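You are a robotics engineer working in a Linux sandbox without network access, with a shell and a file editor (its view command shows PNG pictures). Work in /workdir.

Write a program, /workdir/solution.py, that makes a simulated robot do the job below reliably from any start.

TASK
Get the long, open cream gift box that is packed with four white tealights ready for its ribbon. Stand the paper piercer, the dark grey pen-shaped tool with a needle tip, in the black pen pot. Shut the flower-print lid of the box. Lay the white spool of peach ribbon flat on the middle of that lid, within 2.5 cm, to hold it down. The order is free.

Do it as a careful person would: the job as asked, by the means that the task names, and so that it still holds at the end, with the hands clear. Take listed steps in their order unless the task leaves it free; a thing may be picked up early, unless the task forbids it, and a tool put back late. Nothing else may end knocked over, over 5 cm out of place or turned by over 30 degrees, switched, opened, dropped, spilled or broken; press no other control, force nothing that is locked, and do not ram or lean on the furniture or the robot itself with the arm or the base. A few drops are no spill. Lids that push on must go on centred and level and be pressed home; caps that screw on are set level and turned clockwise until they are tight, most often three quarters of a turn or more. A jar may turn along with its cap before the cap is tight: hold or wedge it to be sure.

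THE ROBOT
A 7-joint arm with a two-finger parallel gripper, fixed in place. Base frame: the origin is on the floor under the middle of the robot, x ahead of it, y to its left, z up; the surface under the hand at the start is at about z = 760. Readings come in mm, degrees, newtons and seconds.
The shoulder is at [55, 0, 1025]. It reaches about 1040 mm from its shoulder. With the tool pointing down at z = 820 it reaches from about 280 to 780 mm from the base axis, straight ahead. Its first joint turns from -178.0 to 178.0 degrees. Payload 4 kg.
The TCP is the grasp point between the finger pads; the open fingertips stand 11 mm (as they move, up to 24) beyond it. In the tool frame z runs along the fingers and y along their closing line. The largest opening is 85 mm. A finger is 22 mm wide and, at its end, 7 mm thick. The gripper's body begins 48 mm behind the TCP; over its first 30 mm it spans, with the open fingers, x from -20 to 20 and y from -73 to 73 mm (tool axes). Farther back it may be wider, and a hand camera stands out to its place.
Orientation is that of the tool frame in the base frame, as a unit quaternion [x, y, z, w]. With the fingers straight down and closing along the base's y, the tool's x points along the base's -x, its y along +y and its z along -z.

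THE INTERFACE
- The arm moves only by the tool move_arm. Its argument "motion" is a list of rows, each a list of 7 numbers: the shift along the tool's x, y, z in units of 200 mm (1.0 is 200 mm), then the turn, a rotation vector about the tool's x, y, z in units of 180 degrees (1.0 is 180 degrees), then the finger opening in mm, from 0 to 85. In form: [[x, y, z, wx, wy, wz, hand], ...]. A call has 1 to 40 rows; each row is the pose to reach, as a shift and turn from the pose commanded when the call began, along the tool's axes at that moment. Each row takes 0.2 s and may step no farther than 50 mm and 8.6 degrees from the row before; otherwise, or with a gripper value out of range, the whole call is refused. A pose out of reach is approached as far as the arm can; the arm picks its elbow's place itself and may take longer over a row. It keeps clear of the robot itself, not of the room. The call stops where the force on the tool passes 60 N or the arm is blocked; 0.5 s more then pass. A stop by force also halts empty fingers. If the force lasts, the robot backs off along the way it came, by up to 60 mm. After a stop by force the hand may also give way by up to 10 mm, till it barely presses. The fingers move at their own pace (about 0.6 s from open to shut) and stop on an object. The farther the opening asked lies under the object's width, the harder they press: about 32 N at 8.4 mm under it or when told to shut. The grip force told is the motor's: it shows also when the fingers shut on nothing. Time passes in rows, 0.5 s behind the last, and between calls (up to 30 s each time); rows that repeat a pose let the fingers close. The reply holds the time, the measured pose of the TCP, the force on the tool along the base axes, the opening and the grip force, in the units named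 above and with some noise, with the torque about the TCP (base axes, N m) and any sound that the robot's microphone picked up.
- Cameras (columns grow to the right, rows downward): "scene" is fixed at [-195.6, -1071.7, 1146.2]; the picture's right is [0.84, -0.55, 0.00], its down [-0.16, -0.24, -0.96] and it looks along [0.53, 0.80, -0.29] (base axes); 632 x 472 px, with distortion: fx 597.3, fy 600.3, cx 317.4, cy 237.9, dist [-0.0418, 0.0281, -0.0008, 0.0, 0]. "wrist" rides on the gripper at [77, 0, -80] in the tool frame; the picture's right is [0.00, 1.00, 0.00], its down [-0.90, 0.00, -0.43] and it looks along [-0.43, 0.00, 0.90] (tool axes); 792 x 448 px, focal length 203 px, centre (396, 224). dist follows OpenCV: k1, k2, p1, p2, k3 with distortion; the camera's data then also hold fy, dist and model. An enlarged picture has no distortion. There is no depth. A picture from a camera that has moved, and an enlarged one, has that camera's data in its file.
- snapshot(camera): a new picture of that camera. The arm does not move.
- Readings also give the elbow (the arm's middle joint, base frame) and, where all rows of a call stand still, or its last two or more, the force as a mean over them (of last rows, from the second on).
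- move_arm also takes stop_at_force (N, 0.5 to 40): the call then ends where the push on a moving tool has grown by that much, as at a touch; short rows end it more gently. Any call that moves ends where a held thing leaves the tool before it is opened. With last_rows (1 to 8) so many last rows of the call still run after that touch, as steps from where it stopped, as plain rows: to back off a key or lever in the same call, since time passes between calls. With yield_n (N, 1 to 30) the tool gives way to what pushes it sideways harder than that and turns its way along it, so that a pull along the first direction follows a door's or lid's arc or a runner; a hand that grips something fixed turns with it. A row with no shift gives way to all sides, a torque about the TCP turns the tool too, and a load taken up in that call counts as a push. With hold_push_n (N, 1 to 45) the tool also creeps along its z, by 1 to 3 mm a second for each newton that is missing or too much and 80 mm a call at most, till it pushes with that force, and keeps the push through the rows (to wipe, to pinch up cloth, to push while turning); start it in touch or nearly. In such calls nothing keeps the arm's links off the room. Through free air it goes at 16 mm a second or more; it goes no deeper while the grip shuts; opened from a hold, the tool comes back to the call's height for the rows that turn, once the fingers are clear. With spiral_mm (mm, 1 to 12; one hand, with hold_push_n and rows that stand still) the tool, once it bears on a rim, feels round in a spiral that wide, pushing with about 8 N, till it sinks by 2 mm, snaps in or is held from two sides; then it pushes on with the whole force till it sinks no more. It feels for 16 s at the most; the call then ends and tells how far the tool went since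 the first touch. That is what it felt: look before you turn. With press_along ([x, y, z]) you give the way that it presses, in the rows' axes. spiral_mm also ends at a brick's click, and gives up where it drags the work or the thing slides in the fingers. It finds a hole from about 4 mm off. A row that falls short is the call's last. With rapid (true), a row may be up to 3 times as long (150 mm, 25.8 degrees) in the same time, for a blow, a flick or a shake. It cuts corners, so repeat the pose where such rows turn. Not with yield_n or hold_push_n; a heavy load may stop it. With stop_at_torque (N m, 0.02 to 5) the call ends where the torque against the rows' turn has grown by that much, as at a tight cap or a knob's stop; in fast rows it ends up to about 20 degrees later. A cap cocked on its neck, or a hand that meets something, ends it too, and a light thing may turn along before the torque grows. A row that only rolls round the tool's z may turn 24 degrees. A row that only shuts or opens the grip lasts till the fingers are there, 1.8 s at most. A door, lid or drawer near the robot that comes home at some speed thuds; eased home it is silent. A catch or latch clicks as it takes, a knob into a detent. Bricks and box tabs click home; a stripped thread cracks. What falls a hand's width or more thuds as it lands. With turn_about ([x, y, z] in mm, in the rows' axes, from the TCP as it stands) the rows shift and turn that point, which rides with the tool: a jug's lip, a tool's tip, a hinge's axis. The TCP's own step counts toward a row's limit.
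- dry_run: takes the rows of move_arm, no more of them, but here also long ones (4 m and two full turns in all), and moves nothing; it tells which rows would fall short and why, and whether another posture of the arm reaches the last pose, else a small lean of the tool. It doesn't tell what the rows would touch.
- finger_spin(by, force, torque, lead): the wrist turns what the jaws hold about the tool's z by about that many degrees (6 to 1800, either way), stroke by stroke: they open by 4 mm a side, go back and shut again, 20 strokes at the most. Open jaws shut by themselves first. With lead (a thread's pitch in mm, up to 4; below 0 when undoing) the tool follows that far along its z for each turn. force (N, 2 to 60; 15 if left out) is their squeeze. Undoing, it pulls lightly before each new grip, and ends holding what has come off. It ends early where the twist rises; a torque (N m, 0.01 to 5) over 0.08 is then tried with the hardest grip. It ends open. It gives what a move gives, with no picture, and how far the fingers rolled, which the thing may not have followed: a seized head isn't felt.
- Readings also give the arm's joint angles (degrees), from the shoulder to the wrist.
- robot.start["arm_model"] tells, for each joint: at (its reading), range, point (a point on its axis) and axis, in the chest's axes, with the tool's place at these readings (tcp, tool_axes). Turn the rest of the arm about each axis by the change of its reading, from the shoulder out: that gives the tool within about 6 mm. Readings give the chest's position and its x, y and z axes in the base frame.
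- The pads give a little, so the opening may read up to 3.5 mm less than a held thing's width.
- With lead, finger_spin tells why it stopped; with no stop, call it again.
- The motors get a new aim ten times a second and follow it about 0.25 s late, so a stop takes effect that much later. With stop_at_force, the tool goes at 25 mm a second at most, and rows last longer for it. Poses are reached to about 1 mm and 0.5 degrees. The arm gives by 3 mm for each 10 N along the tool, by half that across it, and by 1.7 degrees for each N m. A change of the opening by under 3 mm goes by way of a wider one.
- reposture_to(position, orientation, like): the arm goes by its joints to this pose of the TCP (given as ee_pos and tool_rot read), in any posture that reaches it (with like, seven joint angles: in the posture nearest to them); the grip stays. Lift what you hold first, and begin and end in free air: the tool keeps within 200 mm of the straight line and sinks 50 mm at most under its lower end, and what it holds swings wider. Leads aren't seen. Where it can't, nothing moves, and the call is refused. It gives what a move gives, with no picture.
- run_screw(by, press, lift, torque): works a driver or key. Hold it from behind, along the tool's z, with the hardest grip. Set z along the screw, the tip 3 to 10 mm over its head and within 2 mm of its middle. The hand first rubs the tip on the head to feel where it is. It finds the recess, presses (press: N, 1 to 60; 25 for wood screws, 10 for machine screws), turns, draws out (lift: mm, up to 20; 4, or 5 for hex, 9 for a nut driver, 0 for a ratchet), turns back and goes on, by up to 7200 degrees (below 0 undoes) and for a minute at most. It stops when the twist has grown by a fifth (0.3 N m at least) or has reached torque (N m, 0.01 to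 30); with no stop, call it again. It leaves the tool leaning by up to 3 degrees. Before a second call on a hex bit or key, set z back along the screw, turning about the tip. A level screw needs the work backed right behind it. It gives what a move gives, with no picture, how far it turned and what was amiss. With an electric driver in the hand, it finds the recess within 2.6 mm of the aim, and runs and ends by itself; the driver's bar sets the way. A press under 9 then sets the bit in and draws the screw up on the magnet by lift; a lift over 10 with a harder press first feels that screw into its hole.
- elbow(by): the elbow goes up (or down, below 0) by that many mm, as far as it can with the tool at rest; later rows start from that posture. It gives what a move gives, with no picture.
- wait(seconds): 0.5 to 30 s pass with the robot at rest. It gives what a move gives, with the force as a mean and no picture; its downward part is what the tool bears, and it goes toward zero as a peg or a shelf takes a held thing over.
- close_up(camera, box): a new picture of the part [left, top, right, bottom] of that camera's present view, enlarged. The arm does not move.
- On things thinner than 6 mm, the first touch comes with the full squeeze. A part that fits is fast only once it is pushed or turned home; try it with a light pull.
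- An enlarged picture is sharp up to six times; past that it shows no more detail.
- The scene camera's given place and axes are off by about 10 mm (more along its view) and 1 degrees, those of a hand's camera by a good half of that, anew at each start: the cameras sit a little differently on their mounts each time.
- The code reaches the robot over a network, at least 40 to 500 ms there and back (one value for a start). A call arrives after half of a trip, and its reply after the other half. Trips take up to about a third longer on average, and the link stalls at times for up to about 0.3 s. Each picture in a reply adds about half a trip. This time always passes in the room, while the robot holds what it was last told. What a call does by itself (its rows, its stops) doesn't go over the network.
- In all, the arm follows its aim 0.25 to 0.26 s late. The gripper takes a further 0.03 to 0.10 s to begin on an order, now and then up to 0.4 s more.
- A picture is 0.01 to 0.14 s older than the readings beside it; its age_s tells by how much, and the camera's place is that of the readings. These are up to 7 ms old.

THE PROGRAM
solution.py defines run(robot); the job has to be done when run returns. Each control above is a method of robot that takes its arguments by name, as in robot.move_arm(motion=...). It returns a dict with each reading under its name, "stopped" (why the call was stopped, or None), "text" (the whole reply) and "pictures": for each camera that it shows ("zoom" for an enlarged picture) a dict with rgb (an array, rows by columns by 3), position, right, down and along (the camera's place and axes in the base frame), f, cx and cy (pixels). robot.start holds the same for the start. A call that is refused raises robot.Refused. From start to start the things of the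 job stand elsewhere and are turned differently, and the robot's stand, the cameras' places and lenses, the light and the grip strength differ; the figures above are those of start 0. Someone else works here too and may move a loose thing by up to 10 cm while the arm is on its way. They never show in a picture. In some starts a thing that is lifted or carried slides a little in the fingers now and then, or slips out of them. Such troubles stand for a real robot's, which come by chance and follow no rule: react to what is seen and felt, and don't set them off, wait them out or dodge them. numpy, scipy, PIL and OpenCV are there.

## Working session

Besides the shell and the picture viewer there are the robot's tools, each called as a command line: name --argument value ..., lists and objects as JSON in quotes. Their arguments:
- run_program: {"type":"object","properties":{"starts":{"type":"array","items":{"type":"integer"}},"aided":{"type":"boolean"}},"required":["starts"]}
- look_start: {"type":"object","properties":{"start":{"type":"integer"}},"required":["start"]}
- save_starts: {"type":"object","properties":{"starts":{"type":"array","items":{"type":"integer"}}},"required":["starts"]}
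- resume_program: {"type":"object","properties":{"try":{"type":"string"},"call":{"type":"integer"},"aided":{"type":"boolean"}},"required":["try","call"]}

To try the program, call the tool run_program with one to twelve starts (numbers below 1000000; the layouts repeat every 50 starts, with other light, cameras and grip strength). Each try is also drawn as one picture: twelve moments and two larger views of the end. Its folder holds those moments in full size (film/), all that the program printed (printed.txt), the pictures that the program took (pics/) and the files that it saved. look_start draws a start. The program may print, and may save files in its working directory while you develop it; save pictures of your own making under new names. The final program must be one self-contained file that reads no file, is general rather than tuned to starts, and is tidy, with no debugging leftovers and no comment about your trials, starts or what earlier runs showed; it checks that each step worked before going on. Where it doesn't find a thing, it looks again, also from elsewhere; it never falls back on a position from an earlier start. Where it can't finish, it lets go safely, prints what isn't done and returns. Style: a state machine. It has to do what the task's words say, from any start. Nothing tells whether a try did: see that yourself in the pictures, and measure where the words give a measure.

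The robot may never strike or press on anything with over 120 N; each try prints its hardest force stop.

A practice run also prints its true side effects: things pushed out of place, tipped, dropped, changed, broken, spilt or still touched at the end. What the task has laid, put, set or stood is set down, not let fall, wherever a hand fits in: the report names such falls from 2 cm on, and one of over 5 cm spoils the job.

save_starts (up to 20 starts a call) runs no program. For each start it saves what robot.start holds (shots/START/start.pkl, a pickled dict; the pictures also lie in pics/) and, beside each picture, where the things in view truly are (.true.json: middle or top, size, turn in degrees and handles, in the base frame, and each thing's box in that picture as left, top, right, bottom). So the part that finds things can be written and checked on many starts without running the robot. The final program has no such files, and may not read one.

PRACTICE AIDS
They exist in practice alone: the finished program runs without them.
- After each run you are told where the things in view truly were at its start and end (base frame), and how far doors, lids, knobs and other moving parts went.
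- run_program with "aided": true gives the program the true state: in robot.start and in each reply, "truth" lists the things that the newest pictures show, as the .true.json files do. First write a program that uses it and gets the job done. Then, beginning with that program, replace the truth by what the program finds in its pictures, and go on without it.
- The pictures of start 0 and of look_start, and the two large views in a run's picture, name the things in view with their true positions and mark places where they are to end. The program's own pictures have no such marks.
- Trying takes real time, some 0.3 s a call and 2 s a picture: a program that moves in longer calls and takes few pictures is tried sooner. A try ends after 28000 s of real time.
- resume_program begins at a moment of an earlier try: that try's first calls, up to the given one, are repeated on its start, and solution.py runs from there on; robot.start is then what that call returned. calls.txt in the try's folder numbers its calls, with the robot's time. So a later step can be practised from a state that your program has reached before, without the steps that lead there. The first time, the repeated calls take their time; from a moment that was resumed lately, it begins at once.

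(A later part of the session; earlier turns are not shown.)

```bash
cd /workdir; cat src/4_find.py
```

```text
# --------------------------------------------------------------------------
# Finding things by their looks
# --------------------------------------------------------------------------

@dataclass(frozen=True)
class Look:
    """How a thing looks from above: a pattern of brightness on a level plane."""
    name: str
    paint: object       # brightness at (along, across); NaN where it does not matter
    half: tuple         # half the pattern's length and width
    height: float       # of the plane over the thing's foot
    mix: tuple          # the weights of red, green and blue in the brightness
    enough: float       # the least likeness, seen from near, that tells the thing
    afar: object = None     # another look that serves better from far off

    @property
    def round(self):
        return self.half[0] == self.half[1]

    def image(self, view, point, cell):
        return view.blurred(np.clip(view.colour @ np.float32(self.mix), -0.5, 1.5), point, cell)


@dataclass
class Sighting:
    """A thing's place: the middle of its foot, and the heading of its length."""
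    look: Look
    foot: np.ndarray
    heading: float
    likeness: float = 0.0

    def offsets(self, points):
        """Those points along, across and over the thing."""
        return (points - self.foot) @ turn(UP, self.heading)


def paint_open_box(along, across):
    nearest = (np.clip(np.floor(along / TEALIGHT_PITCH), -2, 1) + 0.5) * TEALIGHT_PITCH
    outside = np.maximum(abs(along) - BOX_LENGTH / 2, abs(across) - BOX_WIDTH / 2)
    return np.select([np.hypot(along - nearest, across) < TEALIGHT_RADIUS, outside < -1, outside < 7],
                     [0.78, 0.25, 0.72], np.nan)


def paint_shut_box(along, across):
    outside = np.maximum(abs(along) - BOX_LENGTH / 2, abs(across) - BOX_WIDTH / 2)
    return np.select([outside < 0, outside < 8], [1.0, 0.62], np.nan)


def paint_box_ends(along, across):
    return np.where(abs(along) > SPOOL_RADIUS + 12, paint_shut_box(along, across), np.nan)


def paint_spool(along, across):
    radius = np.hypot(along, across)
    return np.select([radius < SPOOL_HOLE, radius < 18, radius < 35, radius < SPOOL_RADIUS, radius < 47],
                     [0.35, 0.96, np.nan, 0.96, 0.68], np.nan)


def paint_piercer(along, across):
    """Its barrel alone, which looks much the same from both ends."""
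    radius = np.interp(abs(along), [0, 40, 51, BARREL_LENGTH / 2], [PIERCER_RADIUS] * 2 + [4, 2])
    outside = np.hypot(np.maximum(abs(along) - BARREL_LENGTH / 2, 0), np.maximum(abs(across) - radius, 0))
    barrel = np.interp(abs(along), [33, 39], [0.38, 0.68])
    halo = np.interp(abs(along), [30, BARREL_LENGTH / 2], [0.56, 0.68])
    return np.select([outside == 0, outside < 14], [barrel, 0.92 - (0.92 - halo) * np.exp(-outside / 6)], np.nan)


def paint_pot_foot(along, across):
    radius = np.hypot(along, across)
    return np.select([radius < POT_RADIUS + 1, radius < 55], [0.22, 0.75], np.nan)


def paint_pot_rim(along, across):
    radius = np.hypot(along, across)
    return np.select([radius < 37, radius < POT_RADIUS + 1, radius < 46], [np.nan, 0.3, 0.8], np.nan)


def paint_pad(along, across):
    outside = np.maximum(abs(along) - PAD_LENGTH / 2, abs(across) - PAD_WIDTH / 2)
    return np.select([outside < -16, outside < 0, outside < 16], [np.nan, 0.9, -0.1], np.nan)


GREY, CREAM, RED, LAVENDER = (1 / 3, 1 / 3, 1 / 3), (1, 1, -1), (1, 0, 0), (0, -18, 18)
OPEN_BOX = Look("gift box", paint_open_box, (90, 28), TEALIGHT_TOP, GREY, 0.6)
SHUT_BOX = Look("gift box", paint_shut_box, (90, 29), BOX_HEIGHT, CREAM, 0.5)
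BOX_ENDS = Look("gift box", paint_box_ends, (90, 29), BOX_HEIGHT, CREAM, 0.5)
SPOOL = Look("ribbon spool", paint_spool, (48, 48), SPOOL_HEIGHT, RED, 0.6)
PIERCER = Look("paper piercer", paint_piercer, (70, 20), PIERCER_RADIUS, GREY, 0.7)
POT_FOOT = Look("pen pot", paint_pot_foot, (56, 56), 4.0, GREY, 0.6)
POT_RIM = Look("pen pot", paint_pot_rim, (47, 47), POT_HEIGHT - 2, GREY, 0.4, POT_FOOT)
PAD = Look("paper pad", paint_pad, (233, 156), PAD_HEIGHT, LAVENDER, 0.3)


@lru_cache(maxsize=None)
def pattern(look, cell, heading=0.0):
    """The look's brightness on a square grid, and which cells matter."""
    points = grid(np.zeros(3), cell * np.ceil(np.hypot(*look.half) / cell), cell) @ turn(UP, heading)
    nudges = product(np.linspace(-0.7, 0.7, 4) * cell, repeat=2)
    shades = np.mean([look.paint(points[..., 0] + a, points[..., 1] + b) for a, b in nudges], axis=0)
    return points, np.nan_to_num(shades).astype(np.float32), np.isfinite(shades)


def concordance(shades, mean, square, product_mean):
    """1 where a picture, given by its moments, has the pattern's shape, contrast and brightness."""
    spread = shades.var() + square - mean ** 2 + 0.1 * (mean - shades.mean()) ** 2
    return 2 * (product_mean - mean * shades.mean()) / spread


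def search(look, views, centre, half, cell, count=1):
    """Rough sightings within `half` of the centre, the likeliest first."""
    points = grid(centre + UP * look.height, half + look.half[0], cell)
    maps = [view.sample(look.image(view, centre, cell), points) for view in views]
    best, headings = np.zeros(points.shape[:2], np.float32), np.zeros(points.shape[:2])
    for heading in [0.0] if look.round else np.arange(0.0, 180.0, 5.0):
        _, shades, matters = pattern(look, cell, heading)
        weights = matters.astype(np.float32) / matters.sum()
        total, witnesses = np.zeros_like(best), np.full_like(best, 0.05)
        for image, seen in maps:
            in_sight, *moments = (
                cv2.filter2D(layer, -1, kernel, borderType=cv2.BORDER_CONSTANT)
                for layer, kernel in ((seen.astype(np.float32), weights), (image, weights),
                                      (image ** 2, weights), (image, weights * shades)))
            total += (in_sight > 0.9) * concordance(shades[matters], *moments)
            witnesses += in_sight > 0.9
        headings[total / witnesses > best] = heading
        best = np.maximum(best, total / witnesses)
    sightings = []
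    for _ in range(count):
        peak = np.unravel_index(best.argmax(), best.shape)
        sightings.append(Sighting(look, points[peak] - UP * look.height, headings[peak], best[peak]))
        best[apart(points, points[peak]) < look.half[0]] = 0
    return sightings


def refine(rough, views, cell=1.0):
    """The place near a rough sighting that fits all views best; its likeness is the worst view's.

    One view cannot tell the height, which then stays as it is.
    """
    look = rough.look
    points, shades, matters = pattern(look, cell)
    points, shades = points[matters] + UP * look.height, shades[matters]
    images = [look.image(view, rough.foot, cell) for view in views]
    free = np.eye(4)[[True, True, len(views) > 1, not look.round]]

    def likenesses(change):
        *shift, spin = change @ free
        placed = points @ turn(UP, rough.heading + spin).T + rough.foot + shift
        for view, image in zip(views, images):
            values, seen = view.sample(image, placed)
            values, wanted = values[seen], shades[seen]
            yield (concordance(wanted, values.mean(), np.mean(values ** 2), np.mean(values * wanted))
                   if seen.mean() > 0.6 else 0.0)

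    change = np.zeros(len(free))
    for reach in (3.0, 1.0):
        simplex = change + reach * np.vstack([np.zeros(len(free)), np.eye(len(free))])
        change = optimize.minimize(lambda c: -sum(likenesses(c)), change, method="Nelder-Mead", options=dict(
            initial_simplex=simplex, xatol=0.05, fatol=1e-3, maxfev=200)).x
    *shift, spin = change @ free
    return Sighting(look, rough.foot + shift, rough.heading + spin, min(likenesses(change)))


def needle_evidence(views, barrel, heading):
    """How clearly a thin line runs on from the barrel's end in that direction."""
    along, across = np.meshgrid(BARREL_LENGTH / 2 + np.arange(3, 17, 0.25), np.arange(-7, 7.1, 0.25))
    points = (barrel.foot + UP * PIERCER_RADIUS + along[..., None] * level(heading)
              + across[..., None] * level(heading + 90))
    evidence = []
    for view in views:
        grey, seen = view.sample(view.grey, points)
        ridge = np.median(abs(grey[5:-5] - (grey[:-10] + grey[10:]) / 2), axis=1)
        on_axis = abs(across[5:-5, 0]) < 2.5
        evidence.append((ridge[on_axis].max() - ridge[~on_axis].max()) * seen.all())
    return np.mean(evidence)


def lid_evidence(views, box, heading):
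    """How much of the lid's cream card stands over the box's long edge in that direction."""
    along, rise = np.meshgrid(np.arange(-70, 71, 2.0), np.arange(8, 36, 2.0))
    points = (box.foot + level(heading) * BOX_WIDTH / 2 + along[..., None] * level(heading + 90)
              + UP * BOX_HEIGHT + rise[..., None] * (UP + 0.25 * level(heading)))
    evidence = []
    for view in views:
        colour, seen = view.sample(view.colour, points)
        evidence.append(np.mean((colour[..., 0] - colour[..., 2]) / colour.mean(axis=2).clip(0.2) * seen))
    return np.mean(evidence)


def slip_mark(view, axis, across):
    """Along the held piercer's axis from the fingers outward, the index at which its dark section ends."""
    grey, _ = view.sample(view.grey, axis[:, None] + np.multiply.outer(np.arange(-2, 2.1, 0.5), across))
    profile = ndimage.median_filter(np.median(grey, axis=1), 5)
    return int(np.argmax(profile > 1.3 * np.median(profile[:20]) + 0.04))


class TableMap:
    """Which parts of the table are bare: plain, pale and hardly tinted in at least one of the views."""

    def __init__(self, views, centre, half, cell, tint):
        self.cell = cell
        self.points = grid(at_height(centre, TABLE + 3), half, cell)
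        self.bare = np.zeros(self.points.shape[:2], bool)
        for view in views:
            colour, seen = view.sample(view.blurred(view.colour, centre, 6.0), self.points)
            grey = colour.mean(axis=2)
            slope = np.hypot(*np.gradient(grey, cell)) / grey.clip(0.1)
            plain = (slope < 0.014) & (grey > 0.6) & (np.ptp(colour, axis=2) < tint * grey)
            self.bare |= ndimage.binary_erosion(seen & plain)
        self.distances = None

    def mark(self, bare=False, taken=False):
        """Correct the map by what is known, and measure its distances."""
        speck = cv2.getStructuringElement(cv2.MORPH_ELLIPSE, (2 * int(7 / self.cell) + 1,) * 2)
        free = ndimage.binary_opening((self.bare | bare) & np.logical_not(taken), speck)
        self.distances = (ndimage.distance_transform_edt(free) - ndimage.distance_transform_edt(~free)) * self.cell

    def room(self, points):
        """How far the points are from the nearest thing or edge; below zero within a thing or its shadow."""
        cells = np.rint((points - self.points[0, 0])[..., :2] / self.cell).astype(int).clip(0, len(self.bare) - 1)
        return self.distances[cells[..., 1], cells[..., 0]]

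    def crowding(self, points, margin=0.0):
        """How deep those points reach into things; the lower a point, the more it counts."""
        lowness = np.clip((TABLE + CLUTTER_HEIGHT - points[:, 2]) / (CLUTTER_HEIGHT - 15), 0, 1)
        return np.max(np.maximum(margin - self.room(points), 0) * lowness)


def beyond_pad(pad, points):
    """How far the points lie outside the pad's edge; below zero on the pad."""
    beyond = abs(pad.offsets(points)[..., :2]) - [PAD_LENGTH / 2, PAD_WIDTH / 2]
    return norm(beyond.clip(0)) + beyond.max(axis=-1).clip(None, 0)


def beside_piercer(piercer, points):
    """How far the points lie from the piercer's axis."""
    along, across = np.moveaxis(abs(piercer.offsets(points)[..., :2]), -1, 0)
    return np.hypot((along - PIERCER_LENGTH / 2).clip(0), across)


class Scout:
    """Surveys the table and finds things on it, wherever they have got to."""

    def __init__(self, arm, eye):
        self.arm, self.eye = arm, eye
        self.surveys = 0
        self.overviews = []
        self.area = None
        self.pad = None
        self.places = {}

    def survey(self):
        """Picture the table from high up; later surveys sweep wider and from other places."""
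        wider = 17.5 * min(self.surveys, 3)
        self.surveys += 1
        headings = np.arange(-95 - wider, 11 + wider, 35)
        self.arm.unwind()
        if self.arm.outward(self.arm.position) > headings.mean():
            headings = headings[::-1]
        self.overviews = [self.eye.overview(heading) for heading in headings]
        rim = self.arm.shoulder + 950 * np.array([level(heading) for heading in headings])
        low, high = rim.min(axis=0), rim.max(axis=0)
        self.area = at_height((low + high) / 2, TABLE + 3), np.max(high - low) / 2 + 100

    def likeliest(self, looks, views, centre, half, count=3):
        """Places within reach at which the views suggest the thing."""
        found = [sighting for look in looks for sighting in search(look.afar or look, views, centre, half, 2.5, count)
                 if sighting.likeness > 0.7 * look.enough and apart(sighting.foot, self.arm.shoulder) < 960]
        return [sighting.foot for sighting in sorted(found, key=lambda s: -s.likeness)[:count]]

    def leads(self, looks):
        """Places at which to look: where the thing was, round about there, then all over the table."""
        place = self.places.get(looks[0].name)
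        if place is None:
            yield from self.likeliest(looks, self.overviews, *self.area)
        else:
            yield place
            inward = -level(self.arm.outward(place))
            wide = self.eye.look(place, UP * 420 + inward * 80, 320)
            yield from self.likeliest(looks, [wide], at_height(place, TABLE + 3), 240, 2)
        self.survey()
        yield from self.likeliest(looks, self.overviews, *self.area)

    def locate(self, *looks, half=115.0, confirm=lambda sighting, views: True):
        """A close sighting of a thing that has one of those looks, and the views that show it."""
        for place in self.leads(looks):
            views = self.eye.look_around(place + UP * looks[0].height, half)
            found = max((refine(search(look, views, place, 40, 2.0)[0], views) for look in looks),
                        key=lambda sighting: sighting.likeness - sighting.look.enough)
            if found.likeness >= found.look.enough and confirm(found, views):
                self.places[found.look.name] = found.foot
                return found, views
        raise Setback(f"the {looks[0].name} was not found")

    def find_pad(self, near):
        view = self.eye.overview(self.arm.outward(near))
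        self.pad = refine(search(PAD, [view], at_height(near, TABLE), 250, 5.0)[0], [view], 2.0)

    def settled(self, sighting, slack):
        """That sighting, set on the table or the pad unless it is more than `slack` above them."""
        ground = TABLE + PAD_HEIGHT * (beyond_pad(self.pad, sighting.foot) < 0)
        if sighting.foot[2] > ground + slack:
            return sighting
        return replace(sighting, foot=at_height(sighting.foot, ground))
```

```bash
cd /workdir; cat src/5_pot.py src/6_plan.py
```

```text
# --------------------------------------------------------------------------
# A way between the pens
# --------------------------------------------------------------------------

def backdrop_mask(view, near):
    """Where a picture shows the pale table or the wooden floor, also through the pot's mesh."""
    hue, saturation, value = cv2.split(cv2.cvtColor(cv2.GaussianBlur(view.colour, (0, 0), 0.7), cv2.COLOR_RGB2HSV))
    pale = (saturation < 0.28) & (value > 0.42)
    wooden = (abs(hue - 28) < 12) & (saturation < 0.62) & (value > 0.3)
    wire = np.ones((int(1.1 * view.focal / norm(near - view.place)) * 2 + 1,) * 2, np.uint8)
    mask = cv2.morphologyEx((pale | wooden).astype(np.uint8), cv2.MORPH_CLOSE, wire)
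    return cv2.morphologyEx(mask, cv2.MORPH_OPEN, wire).astype(np.float32)


def solid_voxels(views, voxels):
    """Where something stands: there all views see one and the same colour, and no backdrop."""
    middle = voxels.mean(axis=(0, 1, 2))
    tints, things, seen = [], [], 0
    for view in views:
        colour = view.blurred(view.colour, middle, 2.0)
        tints.append(view.sample(colour / (colour.sum(axis=2, keepdims=True) + 0.15), voxels)[0])
        backdrop, in_sight = view.sample(backdrop_mask(view, middle), voxels)
        things.append((1 - backdrop) * in_sight)
        seen = seen + in_sight
    tints, things = np.array(tints), np.array(things)
    agreeing = np.max([thing * np.sum(things * np.exp(-(norm(tints - tint) / 0.12) ** 2), axis=0)
                       for tint, thing in zip(tints, things)], axis=0)
    solidity = (agreeing - 0.5 * (seen - things.sum(axis=0))) / np.maximum(seen, 4)
    solid = ndimage.gaussian_filter(solidity, (1.6, 0.7, 0.7), mode="nearest") > 0.42
    return ndimage.binary_opening(solid, np.ones((3, 2, 2)))


@dataclass
class Pen:
    """A stick in the pot, measured from the middle of the pot's foot."""
    top: np.ndarray
    lean: np.ndarray    # its run for each mm of height
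    radius: float


def find_pens(views, pot, cell=1.5):
    """The pens' parts over the rim are sought in columns that fan out as leaning pens do.

    Only a thick pen stands free of the rim. A ballpoint's bright button does not show.
    """
    apex = 150.0
    heights = np.arange(POT_HEIGHT + 12, PENS_HEIGHT + 2, 2.0)
    columns = grid(np.zeros(3), 54, cell)
    voxels = np.array([columns * (z + apex) / (POT_HEIGHT + apex) + UP * z for z in heights])
    solid = solid_voxels(views, voxels + pot)
    taken, pens = solid[3:].any(axis=0), []
    while taken.any():
        depth = ndimage.gaussian_filter(ndimage.distance_transform_edt(taken) * cell, 0.7) * taken
        peak = np.unravel_index(depth.argmax(), depth.shape)
        from_peak = norm(columns - columns[peak])
        points = voxels[solid & (from_peak < depth[peak] + 3)]
        taken &= from_peak > depth[peak] + 5
        if len(points) < 25:
            continue
        middle, height = points.mean(axis=0), points[:, 2].max()
        off_rim = norm(middle[:2]) < POT_RADIUS - 15
        if off_rim and depth[peak] <= 5.8 and any(norm(pen.top[:2]) < POT_RADIUS - 15 for pen in pens):
            continue
        thick = off_rim or depth[peak] > 5.8
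        usual_lean = UP if thick else (middle + UP * apex) / (middle[2] + apex)
        rises = points[:, 2] - middle[2]
        lean = (rises @ (points - middle) / len(points) + 300 * usual_lean) / (rises.var() + 300)
        radius, to_top = (9.5, -5) if thick else (4.0, 2) if height > 155 else (5.3, 12)
        pens.append(Pen(middle + lean * (height + to_top - middle[2]), lean, radius))
    return pens


class PotRoom:
    """How much room the pens and the wall leave on the way down to each millimetre of the pot."""
    HALF, HEIGHT = 90, 220

    def __init__(self, pot, pens):
        self.pot = pot
        flat = grid(np.zeros(3), self.HALF, 1).astype(np.float32)
        self.room = np.empty((self.HEIGHT, *flat.shape[:2]), np.float32)
        for z in range(self.HEIGHT):
            room = np.hypot(norm(flat) - POT_RADIUS + 1, max(z - POT_HEIGHT + 2, 0)) - 2
            for pen in pens:
                over = z - (pen.top[2] - 0.6 * pen.radius)
                beside = apart(flat, pen.top + pen.lean * min(z - pen.top[2], 0))
                room = np.minimum(room, np.hypot(beside, max(over, 0)) - pen.radius)
            self.room[z] = room
        self.room = np.minimum.accumulate(self.room[::-1])[::-1]

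    def at(self, offsets):
        """The room at those offsets from the middle of the pot's foot."""
        cells = np.rint(offsets).astype(np.int32) + [self.HALF, self.HALF, 0]
        x, y, z = np.moveaxis(np.clip(cells, 0, np.array(self.room.shape[::-1]) - 1), -1, 0)
        return self.room[z, y, x]


@dataclass(frozen=True)
class BackGrip:
    """The lying piercer taken near its back end, with the fingers leaning toward its needle."""
    tilt: float

    @property
    def along(self):
        return np.array([np.cos(np.radians(self.tilt)), 0.0, np.sin(np.radians(self.tilt))])

    def point(self, from_needle):
        """Places on the held piercer's axis, in tool axes."""
        above = np.cross([0.0, 1.0, 0.0], self.along)
        pinch = np.array([-11.0, 0.0, finger_reach(2 * PIERCER_RADIUS)]) + above * (PIERCER_RADIUS - 0.5)
        return pinch + np.multiply.outer(PIERCER_LENGTH - BACK_HOLD - np.asarray(from_needle), self.along)

    def pose(self, piercer):
        axes = attitude(piercer.heading, self.tilt)
        pinch = piercer.foot - level(piercer.heading) * (BARREL_LENGTH / 2 - BACK_HOLD)
        return fingertip_pose(pinch, axes, ROUND_PIERCER, -11), axes

    def raising(self, position, heading):
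        """Poses that lift the piercer a little and set the hand upright, the needle low over the table."""
        attitudes = [attitude(heading, tilt) for tilt in (self.tilt, *np.linspace(self.tilt, 0, 11))]
        lifts = [10] + [20 + ((attitudes[0] - axes) @ self.point(0))[2] for axes in attitudes[1:]]
        return [(position + UP * lift, axes) for lift, axes in zip(lifts, attitudes)]


@dataclass
class Insertion:
    """The needle's place and the tool's axes as the fingers let go; they come from straight above."""
    grip: BackGrip
    needle: np.ndarray
    axes: np.ndarray
    room: float

    @property
    def position(self):
        return self.needle - self.axes @ self.grip.point(0)

    @property
    def hover(self):
        return self.position + UP * (TABLE + OVER_PENS - self.needle[2]), self.axes


def plan_insertions(arm, pens, grips):
    """Ways into the pot, the best first: clear of the pens, deep, and near the rim it will lean on."""
    hand = hand_points(LET_GO)
    hand = hand[hand[:, 2] > -85]
    stations = np.arange(0.0, PIERCER_LENGTH, 4.0)
    radii = np.concatenate([np.zeros(len(hand)), np.interp(stations, [0, 21, 22, 45], [0.5, 0.5, 3, 5]) - 2])
    spots = np.array([(x, y, POT_FLOOR + z) for x, y, z in product(range(-12, 13, 3), range(-12, 13, 3), range(3, 36, 4))
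                      if np.hypot(x, y) <= 12], np.float32)
    plans = []
    for grip, heading, lean in product(grips, range(0, 360, 10), (0, 3, 6, 10)):
        axes = attitude(heading, grip.tilt - 90 + lean)
        position = pens.pot - axes @ grip.point(0)
        strain = max(arm.strain(position + UP * z, axes) for z in (POT_FLOOR + 15, 100, OVER_PENS))
        if strain == np.inf:
            continue
        offsets = ((np.vstack([hand, grip.point(stations)]) - grip.point(0)) @ axes.T).astype(np.float32)
        near = pens.at(offsets + UP * 15) < 22
        room = (pens.at(offsets[near] + spots[:, None]) - radii[near]).min(axis=1)
        toward_rim = -spots @ level(heading) if lean > 0 else -norm(spots[:, :2])
        merit = np.minimum(room, PEN_CLEARANCE) - 0.05 * spots[:, 2] + 0.03 * toward_rim - 0.2 * strain
        best = merit.argmax()
        plan = Insertion(grip, pens.pot + spots[best], axes, room[best])
        if arm.strain(*plan.hover) < np.inf:
            plans.append((merit[best], plan))
    return [plan for _, plan in sorted(plans, key=lambda entry: -entry[0])]


# --------------------------------------------------------------------------
# Choosing grips
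# --------------------------------------------------------------------------

def placed_hand(pose, opening):
    """Points of the hand and of the wrist's underside at that pose."""
    position, axes = pose
    wrist = HAND_SPHERES[2:, :3] @ axes.T - np.outer(HAND_SPHERES[2:, 3], UP)
    return np.vstack([hand_points(opening)[::3] @ axes.T, wrist]) + position


def cheapest(options, what):
    """Of (cost, option) pairs, the option with the least finite cost."""
    cost, option = min(options, key=lambda entry: entry[0], default=(np.inf, None))
    if cost == np.inf:
        raise Setback(f"there is no way to {what}")
    return option


def plan_lid_push(arm, box, hinge_side):
    """Poses for the shut fingertips: down behind the open lid, then round its hinge onto the box."""
    back = level(hinge_side)
    hinge = box.foot + back * BOX_WIDTH / 2 + UP * BOX_HEIGHT
    places = [hinge + back * 36 + UP * 70, hinge + back * 36 + UP * 24]
    for angle in np.radians(np.arange(115, 4, -5)):
        places.append(hinge + 30 * (UP * np.sin(angle) - back * np.cos(angle)) + back * np.sin(angle) + UP * np.cos(angle))
    options = []
    for (side, tilt), shift in product([(180, 0), *product([0], range(0, 41, 5))], (0, -25, 25, -50, 50)):
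        axes, aside = attitude(hinge_side + side, tilt), level(hinge_side + 90) * shift
        poses = [(fingertip_pose(place + aside, axes, 0, 11 if side else -11), axes) for place in places]
        options.append((arm.effort(poses[::4], 0) + (tilt / 20) ** 2 + side / 180 + abs(shift) / 15, poses))
    return cheapest(options, "reach the lid")


def plan_top_grip(arm, table, piercer, failed):
    """A pose with the fingers on both sides of the barrel, clear of its neighbours."""
    options = []
    for shift, side, tilt in product(range(-24, 33, 8), (0, 180), range(-30, 51, 5)):
        axes = attitude(piercer.heading + side, tilt)
        spot = piercer.foot + level(piercer.heading) * shift
        position = fingertip_pose(spot, axes, ROUND_PIERCER, -np.clip(tilt, -11, 11))
        cost = (arm.effort([(position, axes), (position + UP * 50, axes)], ROUND_PIERCER) + (tilt / 25) ** 2
                + abs(shift) / 30 + table.crowding(placed_hand((position, axes), ROUND_PIERCER), -3) / 2
                + 3 * sum(apart(position, place) < 14 for place in failed))
        options.append((cost, (position, axes)))
    return cheapest(options, "reach the piercer")


def back_grip_cost(arm, table, insertion, piercer, margin):
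    """How awkward it is to take the piercer by its back end as it lies, and to bring it over the pot."""
    grip = insertion.grip
    position, axes = grip.pose(piercer)
    body = grip.point(np.arange(0, PIERCER_LENGTH, 20.0)) @ axes.T + position
    if table.crowding(np.vstack([body, placed_hand((position, axes), ROUND_PIERCER)]), margin) > 0:
        return np.inf
    raising = grip.raising(position, piercer.heading)
    cost = arm.effort([(position, axes), (position + UP * 50, axes), *raising[3::4]], ROUND_PIERCER, 5 + margin)
    if cost == np.inf:
        return cost
    return cost + max(arm.strain(*pose) for pose in arm.route(raising[-1], insertion.hover))


def moved_along(pose, before, after):
    """The tool's pose when the thing in its grip has gone from one place to another."""
    spin = turn(UP, after.heading - before.heading)
    return after.foot + spin @ (pose[0] - before.foot), spin @ pose[1]


def plan_staging(arm, table, insertion, piercer, top_grip):
    """A bare place for the piercer, and a heading there, at which its back end can be taken."""
    spots = table.points[::7, ::7].reshape(-1, 3)
    spots = spots[(table.room(spots) > 50) & (apart(spots, arm.pot) > 150) & (apart(spots, arm.pot) < 480)]
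    rough = []
    for spot, heading in product(spots, range(0, 360, 15)):
        if table.room(spot + np.outer([-190, -130, -65, 80], level(heading))).min() > 35:
            staged = Sighting(PIERCER, at_height(spot, TABLE), heading)
            cost = (arm.strain(*insertion.grip.pose(staged)) + arm.strain(*moved_along(top_grip, piercer, staged))
                    + apart(spot, piercer.foot) / 300 + apart(spot, arm.pot) / 400 - min(table.room(spot), 130) / 100)
            if cost < np.inf:
                rough.append((cost, staged))
    options = []
    for cost, staged in sorted(rough, key=lambda entry: entry[0]):
        laying = moved_along(top_grip, piercer, staged)
        cost += arm.effort([laying], ROUND_PIERCER, 45)
        if cost < np.inf:
            cost += back_grip_cost(arm, table, insertion, staged, 25)
        if cost < np.inf:
            way = arm.route(top_grip, laying, top_grip[0][2] + CLUTTER_HEIGHT)
            cost += max(arm.strain(*pose) + (pose[0][2] - TABLE) / 60 for pose in way)
        if cost < np.inf:
            options.append((cost, staged))
        if len(options) == 25:
            break
    return cheapest(options, "lay the piercer ready")


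@dataclass(frozen=True)
class SpoolGrip:
    """The lying spool taken across its rim. It is twisted and shifted if the pad's edge is in its groove."""
    heading: float
    tilt: float
    twist: float = 0.0
    shift: float = 0.0

    def pose(self, foot, spin=0.0):
        """The fingertips' lowest corners level with that foot, the pads beside its middle."""
        axes, edge = attitude(self.heading + spin, self.tilt), min(self.tilt / 2, 7)
        return fingertip_pose(foot, axes, OPEN, -edge) + UP * np.sin(np.radians(self.tilt)) * (11 - edge), axes

    def entry(self, foot):
        """The open fingers barely span the spool, so they come down behind its middle and slide in."""
        return self.pose(foot - level(self.heading) * 28 + UP * 7)

    def freeing(self, foot, away):
        """Poses in which a finger swings round and wedges the pad off, and the spool then draws away."""
        shares = np.linspace(0, 1, 17)[1:]
        return ([self.pose(foot + away * self.shift * 0.4 * max(2 * share - 1, 0), self.twist * share)
                 for share in shares]
                + [self.pose(foot + away * self.shift * (0.4 + 0.6 * share) + UP * 3 * share, self.twist)
                   for share in shares[3::4]])


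def away_from_pad(pad, spool, margin):
    """The way off the pad's edge if that may be caught between the spool's flanges, else None."""
    if spool.foot[2] > TABLE + PAD_HEIGHT or not 0 < beyond_pad(pad, spool.foot) < SPOOL_RADIUS + margin:
        return None
    return level(max(range(0, 360, 2), key=lambda heading: beyond_pad(pad, spool.foot + level(heading))))


def plan_spool_grip(arm, table, pad, spool, away, failed):
    """The grip that keeps the fingers clear of the spool's neighbours and off the pad's edge."""
    options = []
    if away is None:
        grips = [SpoolGrip(heading, tilt) for heading, tilt in product(range(0, 360, 10), range(0, 56, 5))]
    else:
        grips = [SpoolGrip(bearing(away) + side + skew, tilt, way * angle - skew, shift)
                 for side, skew, tilt, way, angle, shift
                 in product((0, 180), (-15, 0, 15), range(0, 56, 5), (1, -1), (62, 52), (34, 22, 10))]
    for grip in grips:
        poses, cost = [grip.entry(spool.foot), grip.pose(spool.foot)], (grip.tilt / 25) ** 2
        if away is not None:
            poses += grip.freeing(spool.foot, away)[7::4]
            cost += (table.crowding(ring(spool.foot + away * grip.shift, SPOOL_RADIUS), -6) / 4 + (34 - grip.shift) / 12
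                     + (62 - abs(wrap(2 * (grip.heading + grip.twist - bearing(away))) / 2)) / 5)
        cost += arm.effort([*poses, grip.entry(spool.foot + UP * 45)], OPEN)
        if cost < np.inf:
            fingertips = spool.foot + np.outer([-46, 46], level(grip.heading + 90))
            on_pad = spool.foot[2] < TABLE + 3 and beyond_pad(pad, fingertips).min() < 15
            cost += (max(table.crowding(placed_hand(pose, OPEN), -3) for pose in poses) / 2 + 10 * on_pad
                     + 4 * sum(abs(wrap(grip.heading + grip.twist - other.heading - other.twist)) < 25 for other in failed))
        options.append((cost, grip))
    return cheapest(options, "reach the spool")


def plan_draw(arm, table, grip, foot, away):
    """A long, rising way off the pad, on which loose ribbon comes clear of its edge."""
    options = []
    for veer, length in product(range(-105, 106, 15), (220, 160)):
        way = level(bearing(away) + veer)
        feet = [foot + way * 45 + UP * 35, foot + way * length + UP * (CLUTTER_HEIGHT + 2)]
        for spin in (0, grip.twist):
            poses = [grip.pose(place, spin) for place in feet]
            low = np.vstack([ring(foot + way * distance + UP * rise, SPOOL_RADIUS) for distance, rise in ((20, 15), (45, 35))])
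            cost = arm.effort(poses, OPEN) + table.crowding(low, -6) / 4 + (veer / 50) ** 2 + (220 - length) / 20
            options.append((cost, poses))
    return cheapest(options, "draw the spool off the pad")


def plan_laying(arm, grip, lid):
    """The grip turned so that the hand suits the lid's middle, and a pose before it that shows the lid."""
    options = []
    for spin in range(-180, 180, 10):
        turned = replace(grip, heading=grip.heading + spin)
        before = replace(turned, tilt=max(grip.tilt, 25)).pose(lid - level(turned.heading) * 120 + UP * 45)
        options.append((arm.effort([before, turned.pose(lid)], OPEN) + (spin / 120) ** 2, (turned, before)))
    return cheapest(options, "bring the spool over the lid")
```

```bash
cd /workdir; cat src/7_job.py; cat dev/spy.py dev/tr.sh dev/data.py dev/ed.py dev/off.py
```

```text
# --------------------------------------------------------------------------
# The state machine
# --------------------------------------------------------------------------

SURVEY = "surveying the table"
LID = "shutting the lid"
PIERCER_IN_POT = "standing the piercer in the pot"
SPOOL_ON_LID = "laying the spool on the lid"
PATIENCE = {SURVEY: 4, LID: 6, PIERCER_IN_POT: 16, SPOOL_ON_LID: 10}


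def needle_end(piercer, views):
    """How clearly the needle shows, and the heading of the end at which it does."""
    return max((needle_evidence(views, piercer, heading), heading)
               for heading in (piercer.heading, piercer.heading + 180))


def is_piercer(sighting, views):
    return sighting.likeness > 0.85 or (sighting.likeness > PIERCER.enough and needle_end(sighting, views)[0] > 0.045)


class Job:
    """Each state is a method that returns the next one. A setback leads to `recover`."""

    def __init__(self, robot):
        self.robot = robot
        self.arm = Arm(robot)
        self.eye = Eye(robot, self.arm)
        self.scout = Scout(self.arm, self.eye)
        self.step, self.done, self.setbacks = SURVEY, set(), Counter()
        self.box = self.piercer = self.spool = None
        self.hinge_side = None
        self.whole_table = self.nearby = None
        self.insertion = self.spool_grip = None
        self.just_shifted = self.left_over_pot = False
        self.in_hand = None         # the look of what is held, and the pose at which it was taken
        self.failed_pinches, self.failed_insertions, self.failed_spool_grips = [], [], []

    def run(self):
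        state = self.choose_step
        while state and self.setbacks.total() <= sum(PATIENCE.values()):
            try:
                state = state()
            except (Setback, self.robot.Refused) as trouble:
                print(f"While {self.step}: {trouble}.")
                self.setbacks[self.step] += 1
                state = self.recover
        undone = [step for step in (LID, PIERCER_IN_POT, SPOOL_ON_LID) if step not in self.done]
        print(f"Not done: {'; '.join(undone)}." if undone else "The box is ready for its ribbon.")

    # ---- between the steps

    def choose_step(self):
        """The first step that is still to do, has what it needs, and has not been given up."""
        for step, needs, state in ((SURVEY, set(), self.survey),
                                   (LID, {SURVEY}, self.shut_lid),
                                   (PIERCER_IN_POT, {SURVEY}, self.measure_pot),
                                   (SPOOL_ON_LID, {LID}, self.find_spool)):
            if step not in self.done and needs <= self.done and self.setbacks[step] < PATIENCE[step]:
                self.step = step
                return state
        return self.withdraw

    def step_done(self):
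        self.done.add(self.step)
        return self.choose_step

    def recover(self):
        """Put back whatever is still held, or note where it was lost, and clear the hand."""
        arm = self.arm
        if self.in_hand:
            look, (position, axes) = self.in_hand
            if arm.holding and apart(arm.position, position) + angle_between(arm.axes, axes) > 5:
                arm.follow(arm.route(arm.pose, (position + UP * CLUTTER_HEIGHT, axes), step=25))
            if arm.holding:
                arm.touch(position - UP * 5, axes, force=5, step=4)
            self.scout.places[look.name] = at_height(arm.position, TABLE + 3)
        self.release(OPEN if arm.opening > ROUND_PIERCER else ROUND_PIERCER, UP * 50)
        self.just_shifted = False
        arm.unwind()
        return self.choose_step

    def withdraw(self):
        self.arm.unwind()

    def release(self, opening, retreat):
        self.arm.fingers(opening)
        self.in_hand, self.arm.load = None, np.zeros((0, 4))
        self.arm.move(self.arm.position + retreat, step=7)
        self.arm.opening = OPEN

    def confirm_place(self, sighting, half, least_likeness, along, across):
        """A last look, from right where the hand is, that the thing is still within those bounds."""
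        view = self.eye.picture(ring(sighting.foot + UP * sighting.look.height, half))
        seen = refine(sighting, [view])
        if seen.likeness < least_likeness or np.any(abs(sighting.offsets(seen.foot)[:2]) > [along, across]):
            raise Setback(f"the {sighting.look.name} is no longer where it was")

    # ---- getting to know the table

    def survey(self):
        """Picture the table, learn the camera's seat over the box, and find the pad and the pot."""
        arm, eye, scout = self.arm, self.eye, self.scout
        scout.survey()
        box, overview = max(((search(OPEN_BOX, [view], *scout.area, 3.0)[0], view) for view in scout.overviews),
                            key=lambda pair: pair[0].likeness)
        out = arm.outward(box.foot)
        views = [eye.look(box.foot, UP * 330 + level(out + side) * 80 - level(out) * 40, 200, turned)
                 for turned, side in ((70, -100), (0, 180), (-70, 100))]
        if not eye.calibrate([overview, *views], box.foot):
            raise Setback("the pictures do not agree")
        scout.find_pad(box.foot)
        self.find_pot()
        return self.step_done

    def find_pot(self, half=90.0):
        self.arm.pot = None
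        pot, views = self.scout.locate(POT_RIM, half=half)
        self.arm.pot = at_height(pot.foot, TABLE)
        return views

    # ---- the lid

    def lid_is_shut(self):
        """Find the box and the side of its hinge, and tell whether the lid lies flat on it."""
        box, views = self.scout.locate(OPEN_BOX, SHUT_BOX)
        sides = (box.heading + 90, box.heading - 90)
        if box.look is OPEN_BOX:
            self.eye.calibrate(views, box.foot)
            box = refine(box, views)
            self.hinge_side = max(sides, key=lambda side: lid_evidence(views, box, side))
        else:
            known = self.arm.outward(box.foot) if self.hinge_side is None else self.hinge_side
            self.hinge_side = min(sides, key=lambda side: abs(wrap(side - known)))
        self.box = self.scout.settled(box, BOX_HEIGHT)
        return box.look is SHUT_BOX and box.foot[2] < self.box.foot[2] + 4

    def shut_lid(self):
        if self.lid_is_shut():
            return self.step_done
        arm = self.arm
        hover, behind, *arc = plan_lid_push(arm, self.box, self.hinge_side)
        arm.opening = 0
        arm.travel(*hover)
        if arm.touch(*behind, step=5):
            raise Setback("something is in the way behind the lid")
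        arm.follow(arc, stop_at_force=5)
        arm.touch(arm.position - UP * 8, step=1.5)
        self.release(0, UP * 50)
        return self.check_lid

    def check_lid(self):
        if not self.lid_is_shut():
            raise Setback("the lid is not shut")
        return self.step_done

    # ---- the piercer

    def measure_pot(self):
        """See the pens from several sides, and choose a way between them."""
        if self.insertion is None:
            arm = self.arm
            views = self.find_pot()[:1]
            out, middle = arm.outward(arm.pot), arm.pot + UP * 115
            views += [self.eye.look(middle, UP * 200 + level(out + side) * 150, 90) for side in range(110, 251, 35)]
            arm.pot = at_height(refine(Sighting(POT_RIM, arm.pot, 0.0), views).foot, TABLE)
            plans = plan_insertions(arm, PotRoom(arm.pot, find_pens(views, arm.pot)), (BackGrip(60), BackGrip(50)))
            self.insertion = cheapest(
                [(rank + 1000 * sum(angle_between(plan.axes, axes) < 25 for axes in self.failed_insertions), plan)
                 for rank, plan in enumerate(plans)], "reach into the pot")
        return self.find_piercer

    def find_piercer(self):
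        """Find it, and decide whether it can be taken by its back end as it lies."""
        arm, scout = self.arm, self.scout
        try:
            piercer, views = scout.locate(PIERCER, half=110, confirm=is_piercer)
        except Setback:
            if self.left_over_pot:
                print("The piercer left the fingers over the pot and lies nowhere on the table.")
                return self.step_done
            raise
        self.left_over_pot = False
        evidence, heading = needle_end(piercer, views)
        piercer = self.piercer = scout.settled(replace(piercer, heading=heading), 4)
        self.nearby = TableMap(views, piercer.foot, 130, 2.0, 0.16)
        self.nearby.mark(bare=beside_piercer(piercer, self.nearby.points) < 16)
        table = self.whole_table = TableMap(scout.overviews, *scout.area, 4.0, 0.09)
        table.mark(bare=beside_piercer(piercer, table.points) < 22, taken=beyond_pad(scout.pad, table.points) < 0)
        if evidence > 0.02 and back_grip_cost(arm, table, self.insertion, piercer, 10) < np.inf:
            return self.take_piercer
        if self.just_shifted:
            raise Setback("the piercer does not lie ready")
        return self.shift_piercer

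    def pinch_piercer(self, position, axes):
        arm = self.arm
        arm.opening = ROUND_PIERCER
        arm.travel(position + UP * 45, axes, TABLE + 130)
        self.confirm_place(self.piercer, 80, 0.6, along=9, across=4.5)
        if not arm.touch(position + UP * 10, step=5):
            arm.touch(position - UP * 7)
        if arm.position[2] > position[2] + 6:
            self.failed_pinches.append(position)
            raise Setback("something is in the way of the fingers")
        if not 7 < arm.fingers(0) < 13:
            self.failed_pinches.append(position)
            raise Setback("the fingers missed the piercer")
        self.in_hand = PIERCER, arm.pose

    def shift_piercer(self):
        """Take it from above, and lay it where the hand can come at its back end."""
        arm = self.arm
        top_grip = plan_top_grip(arm, self.nearby, self.piercer, self.failed_pinches)
        staged = plan_staging(arm, self.whole_table, self.insertion, self.piercer, top_grip)
        self.pinch_piercer(*top_grip)
        ends = self.piercer.foot + np.outer([-45, 0, 60], level(self.piercer.heading))
        arm.load = np.column_stack([(ends - arm.position) @ arm.axes, [18] * 3])
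        position, axes = moved_along(top_grip, self.piercer, staged)
        arm.carry(arm.route(arm.pose, (position + UP * 20, axes), arm.position[2] + CLUTTER_HEIGHT - 4, 25))
        arm.touch(position - UP * 7)
        self.scout.places[PIERCER.name] = at_height(staged.foot, TABLE)
        self.release(ROUND_PIERCER, UP * 50)
        self.just_shifted = True
        return self.find_piercer

    def piercer_mark(self):
        """How far from the fingers the piercer's dark section seems to end; any slip changes that."""
        position, axes = self.arm.pose
        axis = self.insertion.grip.point(np.arange(85.0, -20.0, -1.0)) @ axes.T + position
        return slip_mark(self.eye.picture(axis), axis, axes[:, 1])

    def take_piercer(self):
        """Take it by its back end and bring it upright over the pot."""
        arm, grip = self.arm, self.insertion.grip
        self.pinch_piercer(*grip.pose(self.piercer))
        arm.load = np.array([(*grip.point(0), 8), (*grip.point(60), 10)])
        mark = self.piercer_mark()
        raising = grip.raising(arm.position, self.piercer.heading)
        for poses in (raising, arm.route(raising[-1], self.insertion.hover, step=25)):
            arm.carry(poses)
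            if abs(self.piercer_mark() - mark) > 6:
                raise Setback("the piercer has slid in the fingers")
        self.left_over_pot = True
        return self.stand_piercer

    def stand_piercer(self):
        """Lower it between the pens as far as the hand fits in, and let go."""
        arm, pot = self.arm, Sighting(POT_RIM, self.arm.pot, 0.0)
        plan, self.insertion = self.insertion, None
        try:
            self.confirm_place(pot, 70, 0.33, along=5, across=5)
            if arm.touch(plan.position + UP * 15, plan.axes, step=4) or arm.touch(plan.position, plan.axes, step=1.5):
                arm.move(arm.position + UP * 3)
            if not arm.holding:
                raise Setback("what was held slipped out")
            if plan.needle[2] + arm.position[2] - plan.position[2] > TABLE + POT_FLOOR + 40:
                self.failed_insertions.append(plan.axes)
                raise Setback("the pens are in the way")
            self.confirm_place(pot, 65, 0.2, along=12, across=12)
        except Setback:
            arm.move(at_height(arm.position, plan.hover[0][2]), step=10)
            arm.pot = None
            raise
        self.release(LET_GO, UP * 90)
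        return self.check_pot

    def check_pot(self):
        """The pot must stand upright, and no piercer may lie beside it."""
        views = self.find_pot(half=130)
        stray = refine(search(PIERCER, views, self.arm.pot, 110, 2.0)[0], views)
        if is_piercer(stray, views):
            self.scout.places[PIERCER.name] = stray.foot
            raise Setback("the piercer lies outside the pot")
        return self.step_done

    # ---- the spool

    def find_spool(self):
        scout = self.scout
        if self.arm.pot is None:
            self.find_pot()
        self.arm.unwind()
        scout.find_pad(scout.pad.foot)
        spool, views = scout.locate(SPOOL, half=135)
        self.spool = scout.settled(spool, 5)
        self.nearby = TableMap(views, spool.foot, 140, 2.0, 0.16)
        self.nearby.mark(bare=apart(self.nearby.points, spool.foot) < SPOOL_RADIUS + 9)
        return self.take_spool

    def take_spool(self):
        arm, spool, pad, failed = self.arm, self.spool, self.scout.pad, self.failed_spool_grips
        away = away_from_pad(pad, spool, 2 + 2 * len(failed))
        grip = self.spool_grip = plan_spool_grip(arm, self.nearby, pad, spool, away, failed)
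        entry, axes = grip.entry(spool.foot)
        position = grip.pose(spool.foot)[0]
        arm.travel(entry + UP * 45, axes, TABLE + 110)
        self.confirm_place(spool, 70, 0.55, along=4.5, across=4.5)
        failed.append(grip)
        if arm.touch(entry, step=5) and arm.position[2] > entry[2] + 2:
            raise Setback("something is in the way of the fingers")
        arm.touch(at_height(position, entry[2]), force=8, step=4)
        arm.touch(position - UP * 2, step=1.5)
        arm.move(at_height(position, arm.position[2] + 1))
        if not 79 < arm.fingers(ON_SPOOL) < 84.5:
            raise Setback("the fingers missed the spool")
        self.in_hand = SPOOL, arm.pose
        arm.load = np.array([(*(spool.foot + UP * 6 - arm.position) @ arm.axes, SPOOL_RADIUS)])
        foot = spool.foot + arm.position - position
        if away is None:
            first, second = grip.pose(foot + UP * 20), grip.pose(at_height(foot, TABLE + CLUTTER_HEIGHT + 5))
        else:
            if not arm.follow(grip.freeing(foot, away), stop_at_force=20):
                raise Setback("the spool does not come off the pad's edge")
            self.in_hand = SPOOL, arm.pose
            first, second = plan_draw(arm, self.nearby, grip, foot + away * grip.shift + UP * 3, away)
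        arm.carry(arm.leg(arm.pose, first, 5))
        if arm.weight() > 2.4:
            arm.move(*self.in_hand[1], step=5)
            raise Setback("the pad comes up with the spool")
        arm.carry(arm.leg(arm.pose, second, 10))
        failed.pop()
        return self.lay_spool

    def lay_spool(self):
        """See once more where the lid is, and lower the spool onto its middle by touch."""
        arm = self.arm
        grip, before = plan_laying(arm, self.spool_grip, self.box.foot + UP * BOX_HEIGHT)
        arm.carry(arm.route(arm.pose, before, step=25))
        rim = ring(np.zeros(3), SPOOL_RADIUS + 4)
        held = arm.load[0, :3] + np.vstack([rim + UP * 9, rim - UP * 9]) @ attitude(0, grip.tilt)
        box = refine(self.box, [self.eye.picture(ring(self.box.foot + UP * BOX_HEIGHT, 110), [held])])
        if box.likeness < SHUT_BOX.enough:
            self.done.discard(LID)
            raise Setback("the shut box is no longer where it was")
        self.box, lid = box, box.foot + UP * BOX_HEIGHT
        position, axes = grip.pose(lid)
        arm.carry(arm.route(arm.pose, (position + UP * 18, axes), arm.position[2], 20))
        if not arm.touch(position - UP * 9) or arm.position[2] > position[2] + 14:
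            arm.move(position + UP * 30)
            raise Setback("the spool does not meet the lid")
        self.scout.places.update({SPOOL.name: lid, SHUT_BOX.name: box.foot})
        self.release(OPEN, (UP - level(grip.heading)) * 25)
        return self.check_spool

    def check_spool(self):
        """The spool must lie on the middle of the lid, and the lid flat on the box."""
        spool, views = self.scout.locate(SPOOL, half=125)
        box = refine(search(BOX_ENDS, views, self.box.foot, 45, 2.0)[0], views)
        if box.likeness < BOX_ENDS.enough:
            raise Setback("the shut lid does not show under the spool")
        along, across, height = box.offsets(spool.foot)
        if abs(along) > 15 or abs(across) > 10 or abs(height - BOX_HEIGHT) > 9:
            raise Setback("the spool is not on the middle of the lid")
        return self.step_done


def run(robot):
    Job(robot).run()


# ---- development only: logging of calls ----
import pickle, time, traceback
class Spy:
    def __init__(s,robot):
        s._r=robot; s.start=robot.start; s.Refused=robot.Refused; s.log=[]; s.out=open('trace.txt','w'); s.last=robot.start; s.tag=''; s.n=0
    def say(s,*a): print(*a,file=s.out,flush=True)
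    def __getattr__(s,name):
        def call(**kw):
            s.n+=1
            try: r=getattr(s._r,name)(**kw)
            except s._r.Refused as e: s.say(s.n,name,'REFUSED',e); raise
            if r.get('pictures'):
                for c,p in r['pictures'].items():
                    p=dict(p); p['rgb']=cv2.imencode('.png',p['rgb'])[1]
                    s.log.append(dict(n=s.n,tag=s.tag,camera=kw.get('camera'),pic=p,seat=(s.job.eye.shift,s.job.eye.twist),**{k:s.last[k] for k in('ee_pos','tool_rot','width','t')}))
                s.say(s.n,'pic')
            elif 'ee_pos' in r:
                s.last=r
                s.say(s.n,name[:4],len(kw.get('motion',[])),'t',r['t'],r['ee_pos'],'F',r['force'],'w',r['width'],np.round(r['joint angles']).astype(int).tolist(),str(r['stopped'] or '')[:60])
            return r
        return call
    def save(s):
        pickle.dump(dict(start=dict(s.start),log=s.log),open('log.pkl','wb')); s.out.close()
def brief(x):
    if isinstance(x,Sighting): return f'<{x.look.name}/{x.look.paint.__name__[6:]} {x.foot.round(1).tolist()} h{x.heading:.1f} L{x.likeness:.2f}>'
    if isinstance(x,Insertion): return f'<tilt {x.grip.tilt} needle {x.needle.round().tolist()} lean {np.degrees(np.arccos(-(x.axes@x.grip.along)[2])):.0f} head {bearing(-x.axes[:,1])+90:.0f} room {x.room:.1f}>'
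    if isinstance(x,np.ndarray): return str(x.round(1).tolist()) if x.size<5 else '..'
    if isinstance(x,(list,tuple)): return '['+' '.join(brief(i) for i in x[:3])+']'
    if isinstance(x,(float,np.floating)): return f'{x:.3f}'
    return str(x)[:100]
def run(robot):
    spy=Spy(robot); G=globals()
    def traced(f,name):
        def g(*a,**k):
            t=time.process_time(); r=f(*a,**k); spy.say('     ',name,brief(r),f'{time.process_time()-t:.1f}s'); return r
        return g
    for n in 'refine search needle_end slip_mark lid_evidence plan_insertions plan_top_grip plan_staging plan_spool_grip plan_laying away_from_pad'.split(): G[n]=traced(G[n],n)
    Eye.calibrate=traced(Eye.calibrate,'calibrate'); Arm.weight=traced(Arm.weight,'weight')
    def staged(f,name):
        def g(self):
            spy.tag=name; spy.say('--',name)
            try: return f(self)
            except Setback as e: spy.say('!! SETBACK',e); raise
        return g
    for n in 'recover survey shut_lid check_lid measure_pot find_piercer shift_piercer take_piercer stand_piercer check_pot find_spool take_spool lay_spool check_spool'.split(): setattr(Job,n,staged(getattr(Job,n),n))
    try: spy.job=Job(spy); spy.job.run()
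    finally: spy.save()
#!/bin/sh
# short view of a trace: states, setbacks, stops, results
cut -c1-${W:-150} /workdir/runs/$1/trace.txt | grep -v ' pic$' | grep -E "${2:-^--|^!!|REFUSED|refine|plan_|weight|slip_mark|needle_end|calibrate|away}"
import pickle,sys,cv2,numpy as np
sys.path.insert(0,'/workdir/dev')
from tile import tile
def load(run):
    d=pickle.load(open(f'/workdir/runs/{run}/log.pkl','rb'))
    for e in d['log']:
        e['pic']['rgb']=cv2.imdecode(e['pic']['rgb'],1)
    return d
def show(name,ims,cols,scale=1.0):
    ims=[np.clip(i*200,0,255).astype(np.uint8) if i.dtype!=np.uint8 else i for i in ims]
    ims=[i[...,::-1].copy() if i.ndim==3 else i for i in ims]
    cv2.imwrite(f'/workdir/view/{name}.png',tile(ims,cols,scale))
if __name__=='__main__':
    d=load(sys.argv[1]); tags=sys.argv[4:]
    ims=[]
    for e in d['log']:
        if not tags or e['tag'] in tags or str(e['n']) in tags:
            im=e['pic']['rgb'].copy(); cv2.putText(im,f"{e['n']} {e['tag']}",(5,25),0,0.9,(255,0,0),2); ims.append(im)
    show('a',ims,int(sys.argv[2]),float(sys.argv[3]))
def sub(path, old, new, count=1):
    path='/workdir/src/'+[f for f in __import__('os').listdir('/workdir/src') if f.startswith(str(path))][0]
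    s=open(path).read(); assert old in s, (path, old); open(path,'w').write(s.replace(old,new,count))
"""offline access to the logged pictures through the program's own classes"""
import sys,glob,pickle,types,numpy as np,cv2,os
sys.path.insert(0,'/workdir/dev')
from data import load,show
SRC=sorted(f for f in glob.glob('/workdir/src/*.py') if os.path.basename(f)[0] in '1234567')
exec(compile(''.join(open(f).read() for f in SRC),'sol','exec'),globals())
RUNS=['008_start3','008_start4']+['009_start%d'%i for i in (0,1,2,5,6,10,12,16,20,27,29)]+['012_start%d'%i for i in (0,7,8,9,11,13,14,15)]
class Fake:
    def __init__(s,start): s.start=start
def session(run):
    d=load(run); r=Fake(d['start']); arm=Arm(r); eye=Eye(r,arm)
    def views(*tags):
        out=[]
        for e in d['log']:
            if e['tag'] in tags and e['camera']=='wrist':
                v=View(eye,e['pic'],min(e['width'],OPEN)); v.e=e; out.append(v)
        return out
    return d,arm,eye,views
np.set_printoptions(suppress=True,precision=2,linewidth=200)
def calibrated(run,k=1):
    d,arm,eye,views=session(run); s=pickle.load(open('/tmp/cal.pkl','rb'))[run][k]
    eye.shift,eye.twist,eye.doubt=s[:3],turn(s[3:],1),0.04
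    return d,arm,eye,views
def patch(c,yaw,hx,hy,cell):
    u,v=np.meshgrid(np.arange(-hx,hx+cell/2,cell),np.arange(-hy,hy+cell/2,cell))
    return np.asarray(c,float)+u[...,None]*level(yaw)+v[...,None]*level(yaw+90)
def truth(v,what):
    k=v.e['known']
    if what in('box','shut'):
        l=k['flowered gift box lid']; back=np.cross(l['axis'],UP); back/=norm(back); return Sighting(OPEN_BOX if what=='box' else SHUT_BOX,np.array(l['pivot'])-back*20-UP*20,bearing(back),1)
    if what=='piercer':
        t=k['paper piercer']; n=level(t['yaw']+180); return Sighting(PIERCER,np.array(t['centre'])-n*11-UP*5,bearing(n),1)
    if what=='spool':
        t=k['peach ribbon spool']; return Sighting(SPOOL,np.array(t['centre'])-UP*6.3,0,1)
    t=k['pen pot']; return Sighting(POT_RIM,at_height(t.get('centre',t.get('top')),760),0,1)
def new_session(run):
    d=load(run); r=Fake(d['start']); arm=Arm(r); eye=Eye(r,arm)
    eye.shift,eye.twist=d['log'][-1]['seat']; eye.doubt=0.04
    def views(*tags):
        out=[]
        for e in d['log']:
            if e['tag'] in tags or e['n'] in tags:
                v=View(eye,e['pic'],min(e['width'],OPEN)); v.e=e; out.append(v)
        return out
    return d,arm,eye,views
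def true_pens(yaw):
    """pens in the pot's foot frame, from the true list of start 4"""
    out=[]
    for ang,r,zc,top,rad,lean in ((242,32.5,89,175,4,7),(302,29.7,75,146,5.3,7),(358,28.3,75,146,5.3,7),(60,32,89,175,4,6.5),(118,27.8,75,146,5.3,7),(174,16,71,139,9.5,0)):
        l=level(ang+yaw)*np.tan(np.radians(lean))+UP
        out.append(Pen(level(ang+yaw)*r+UP*zc+l*(top-zc),l,rad))
    return out
```

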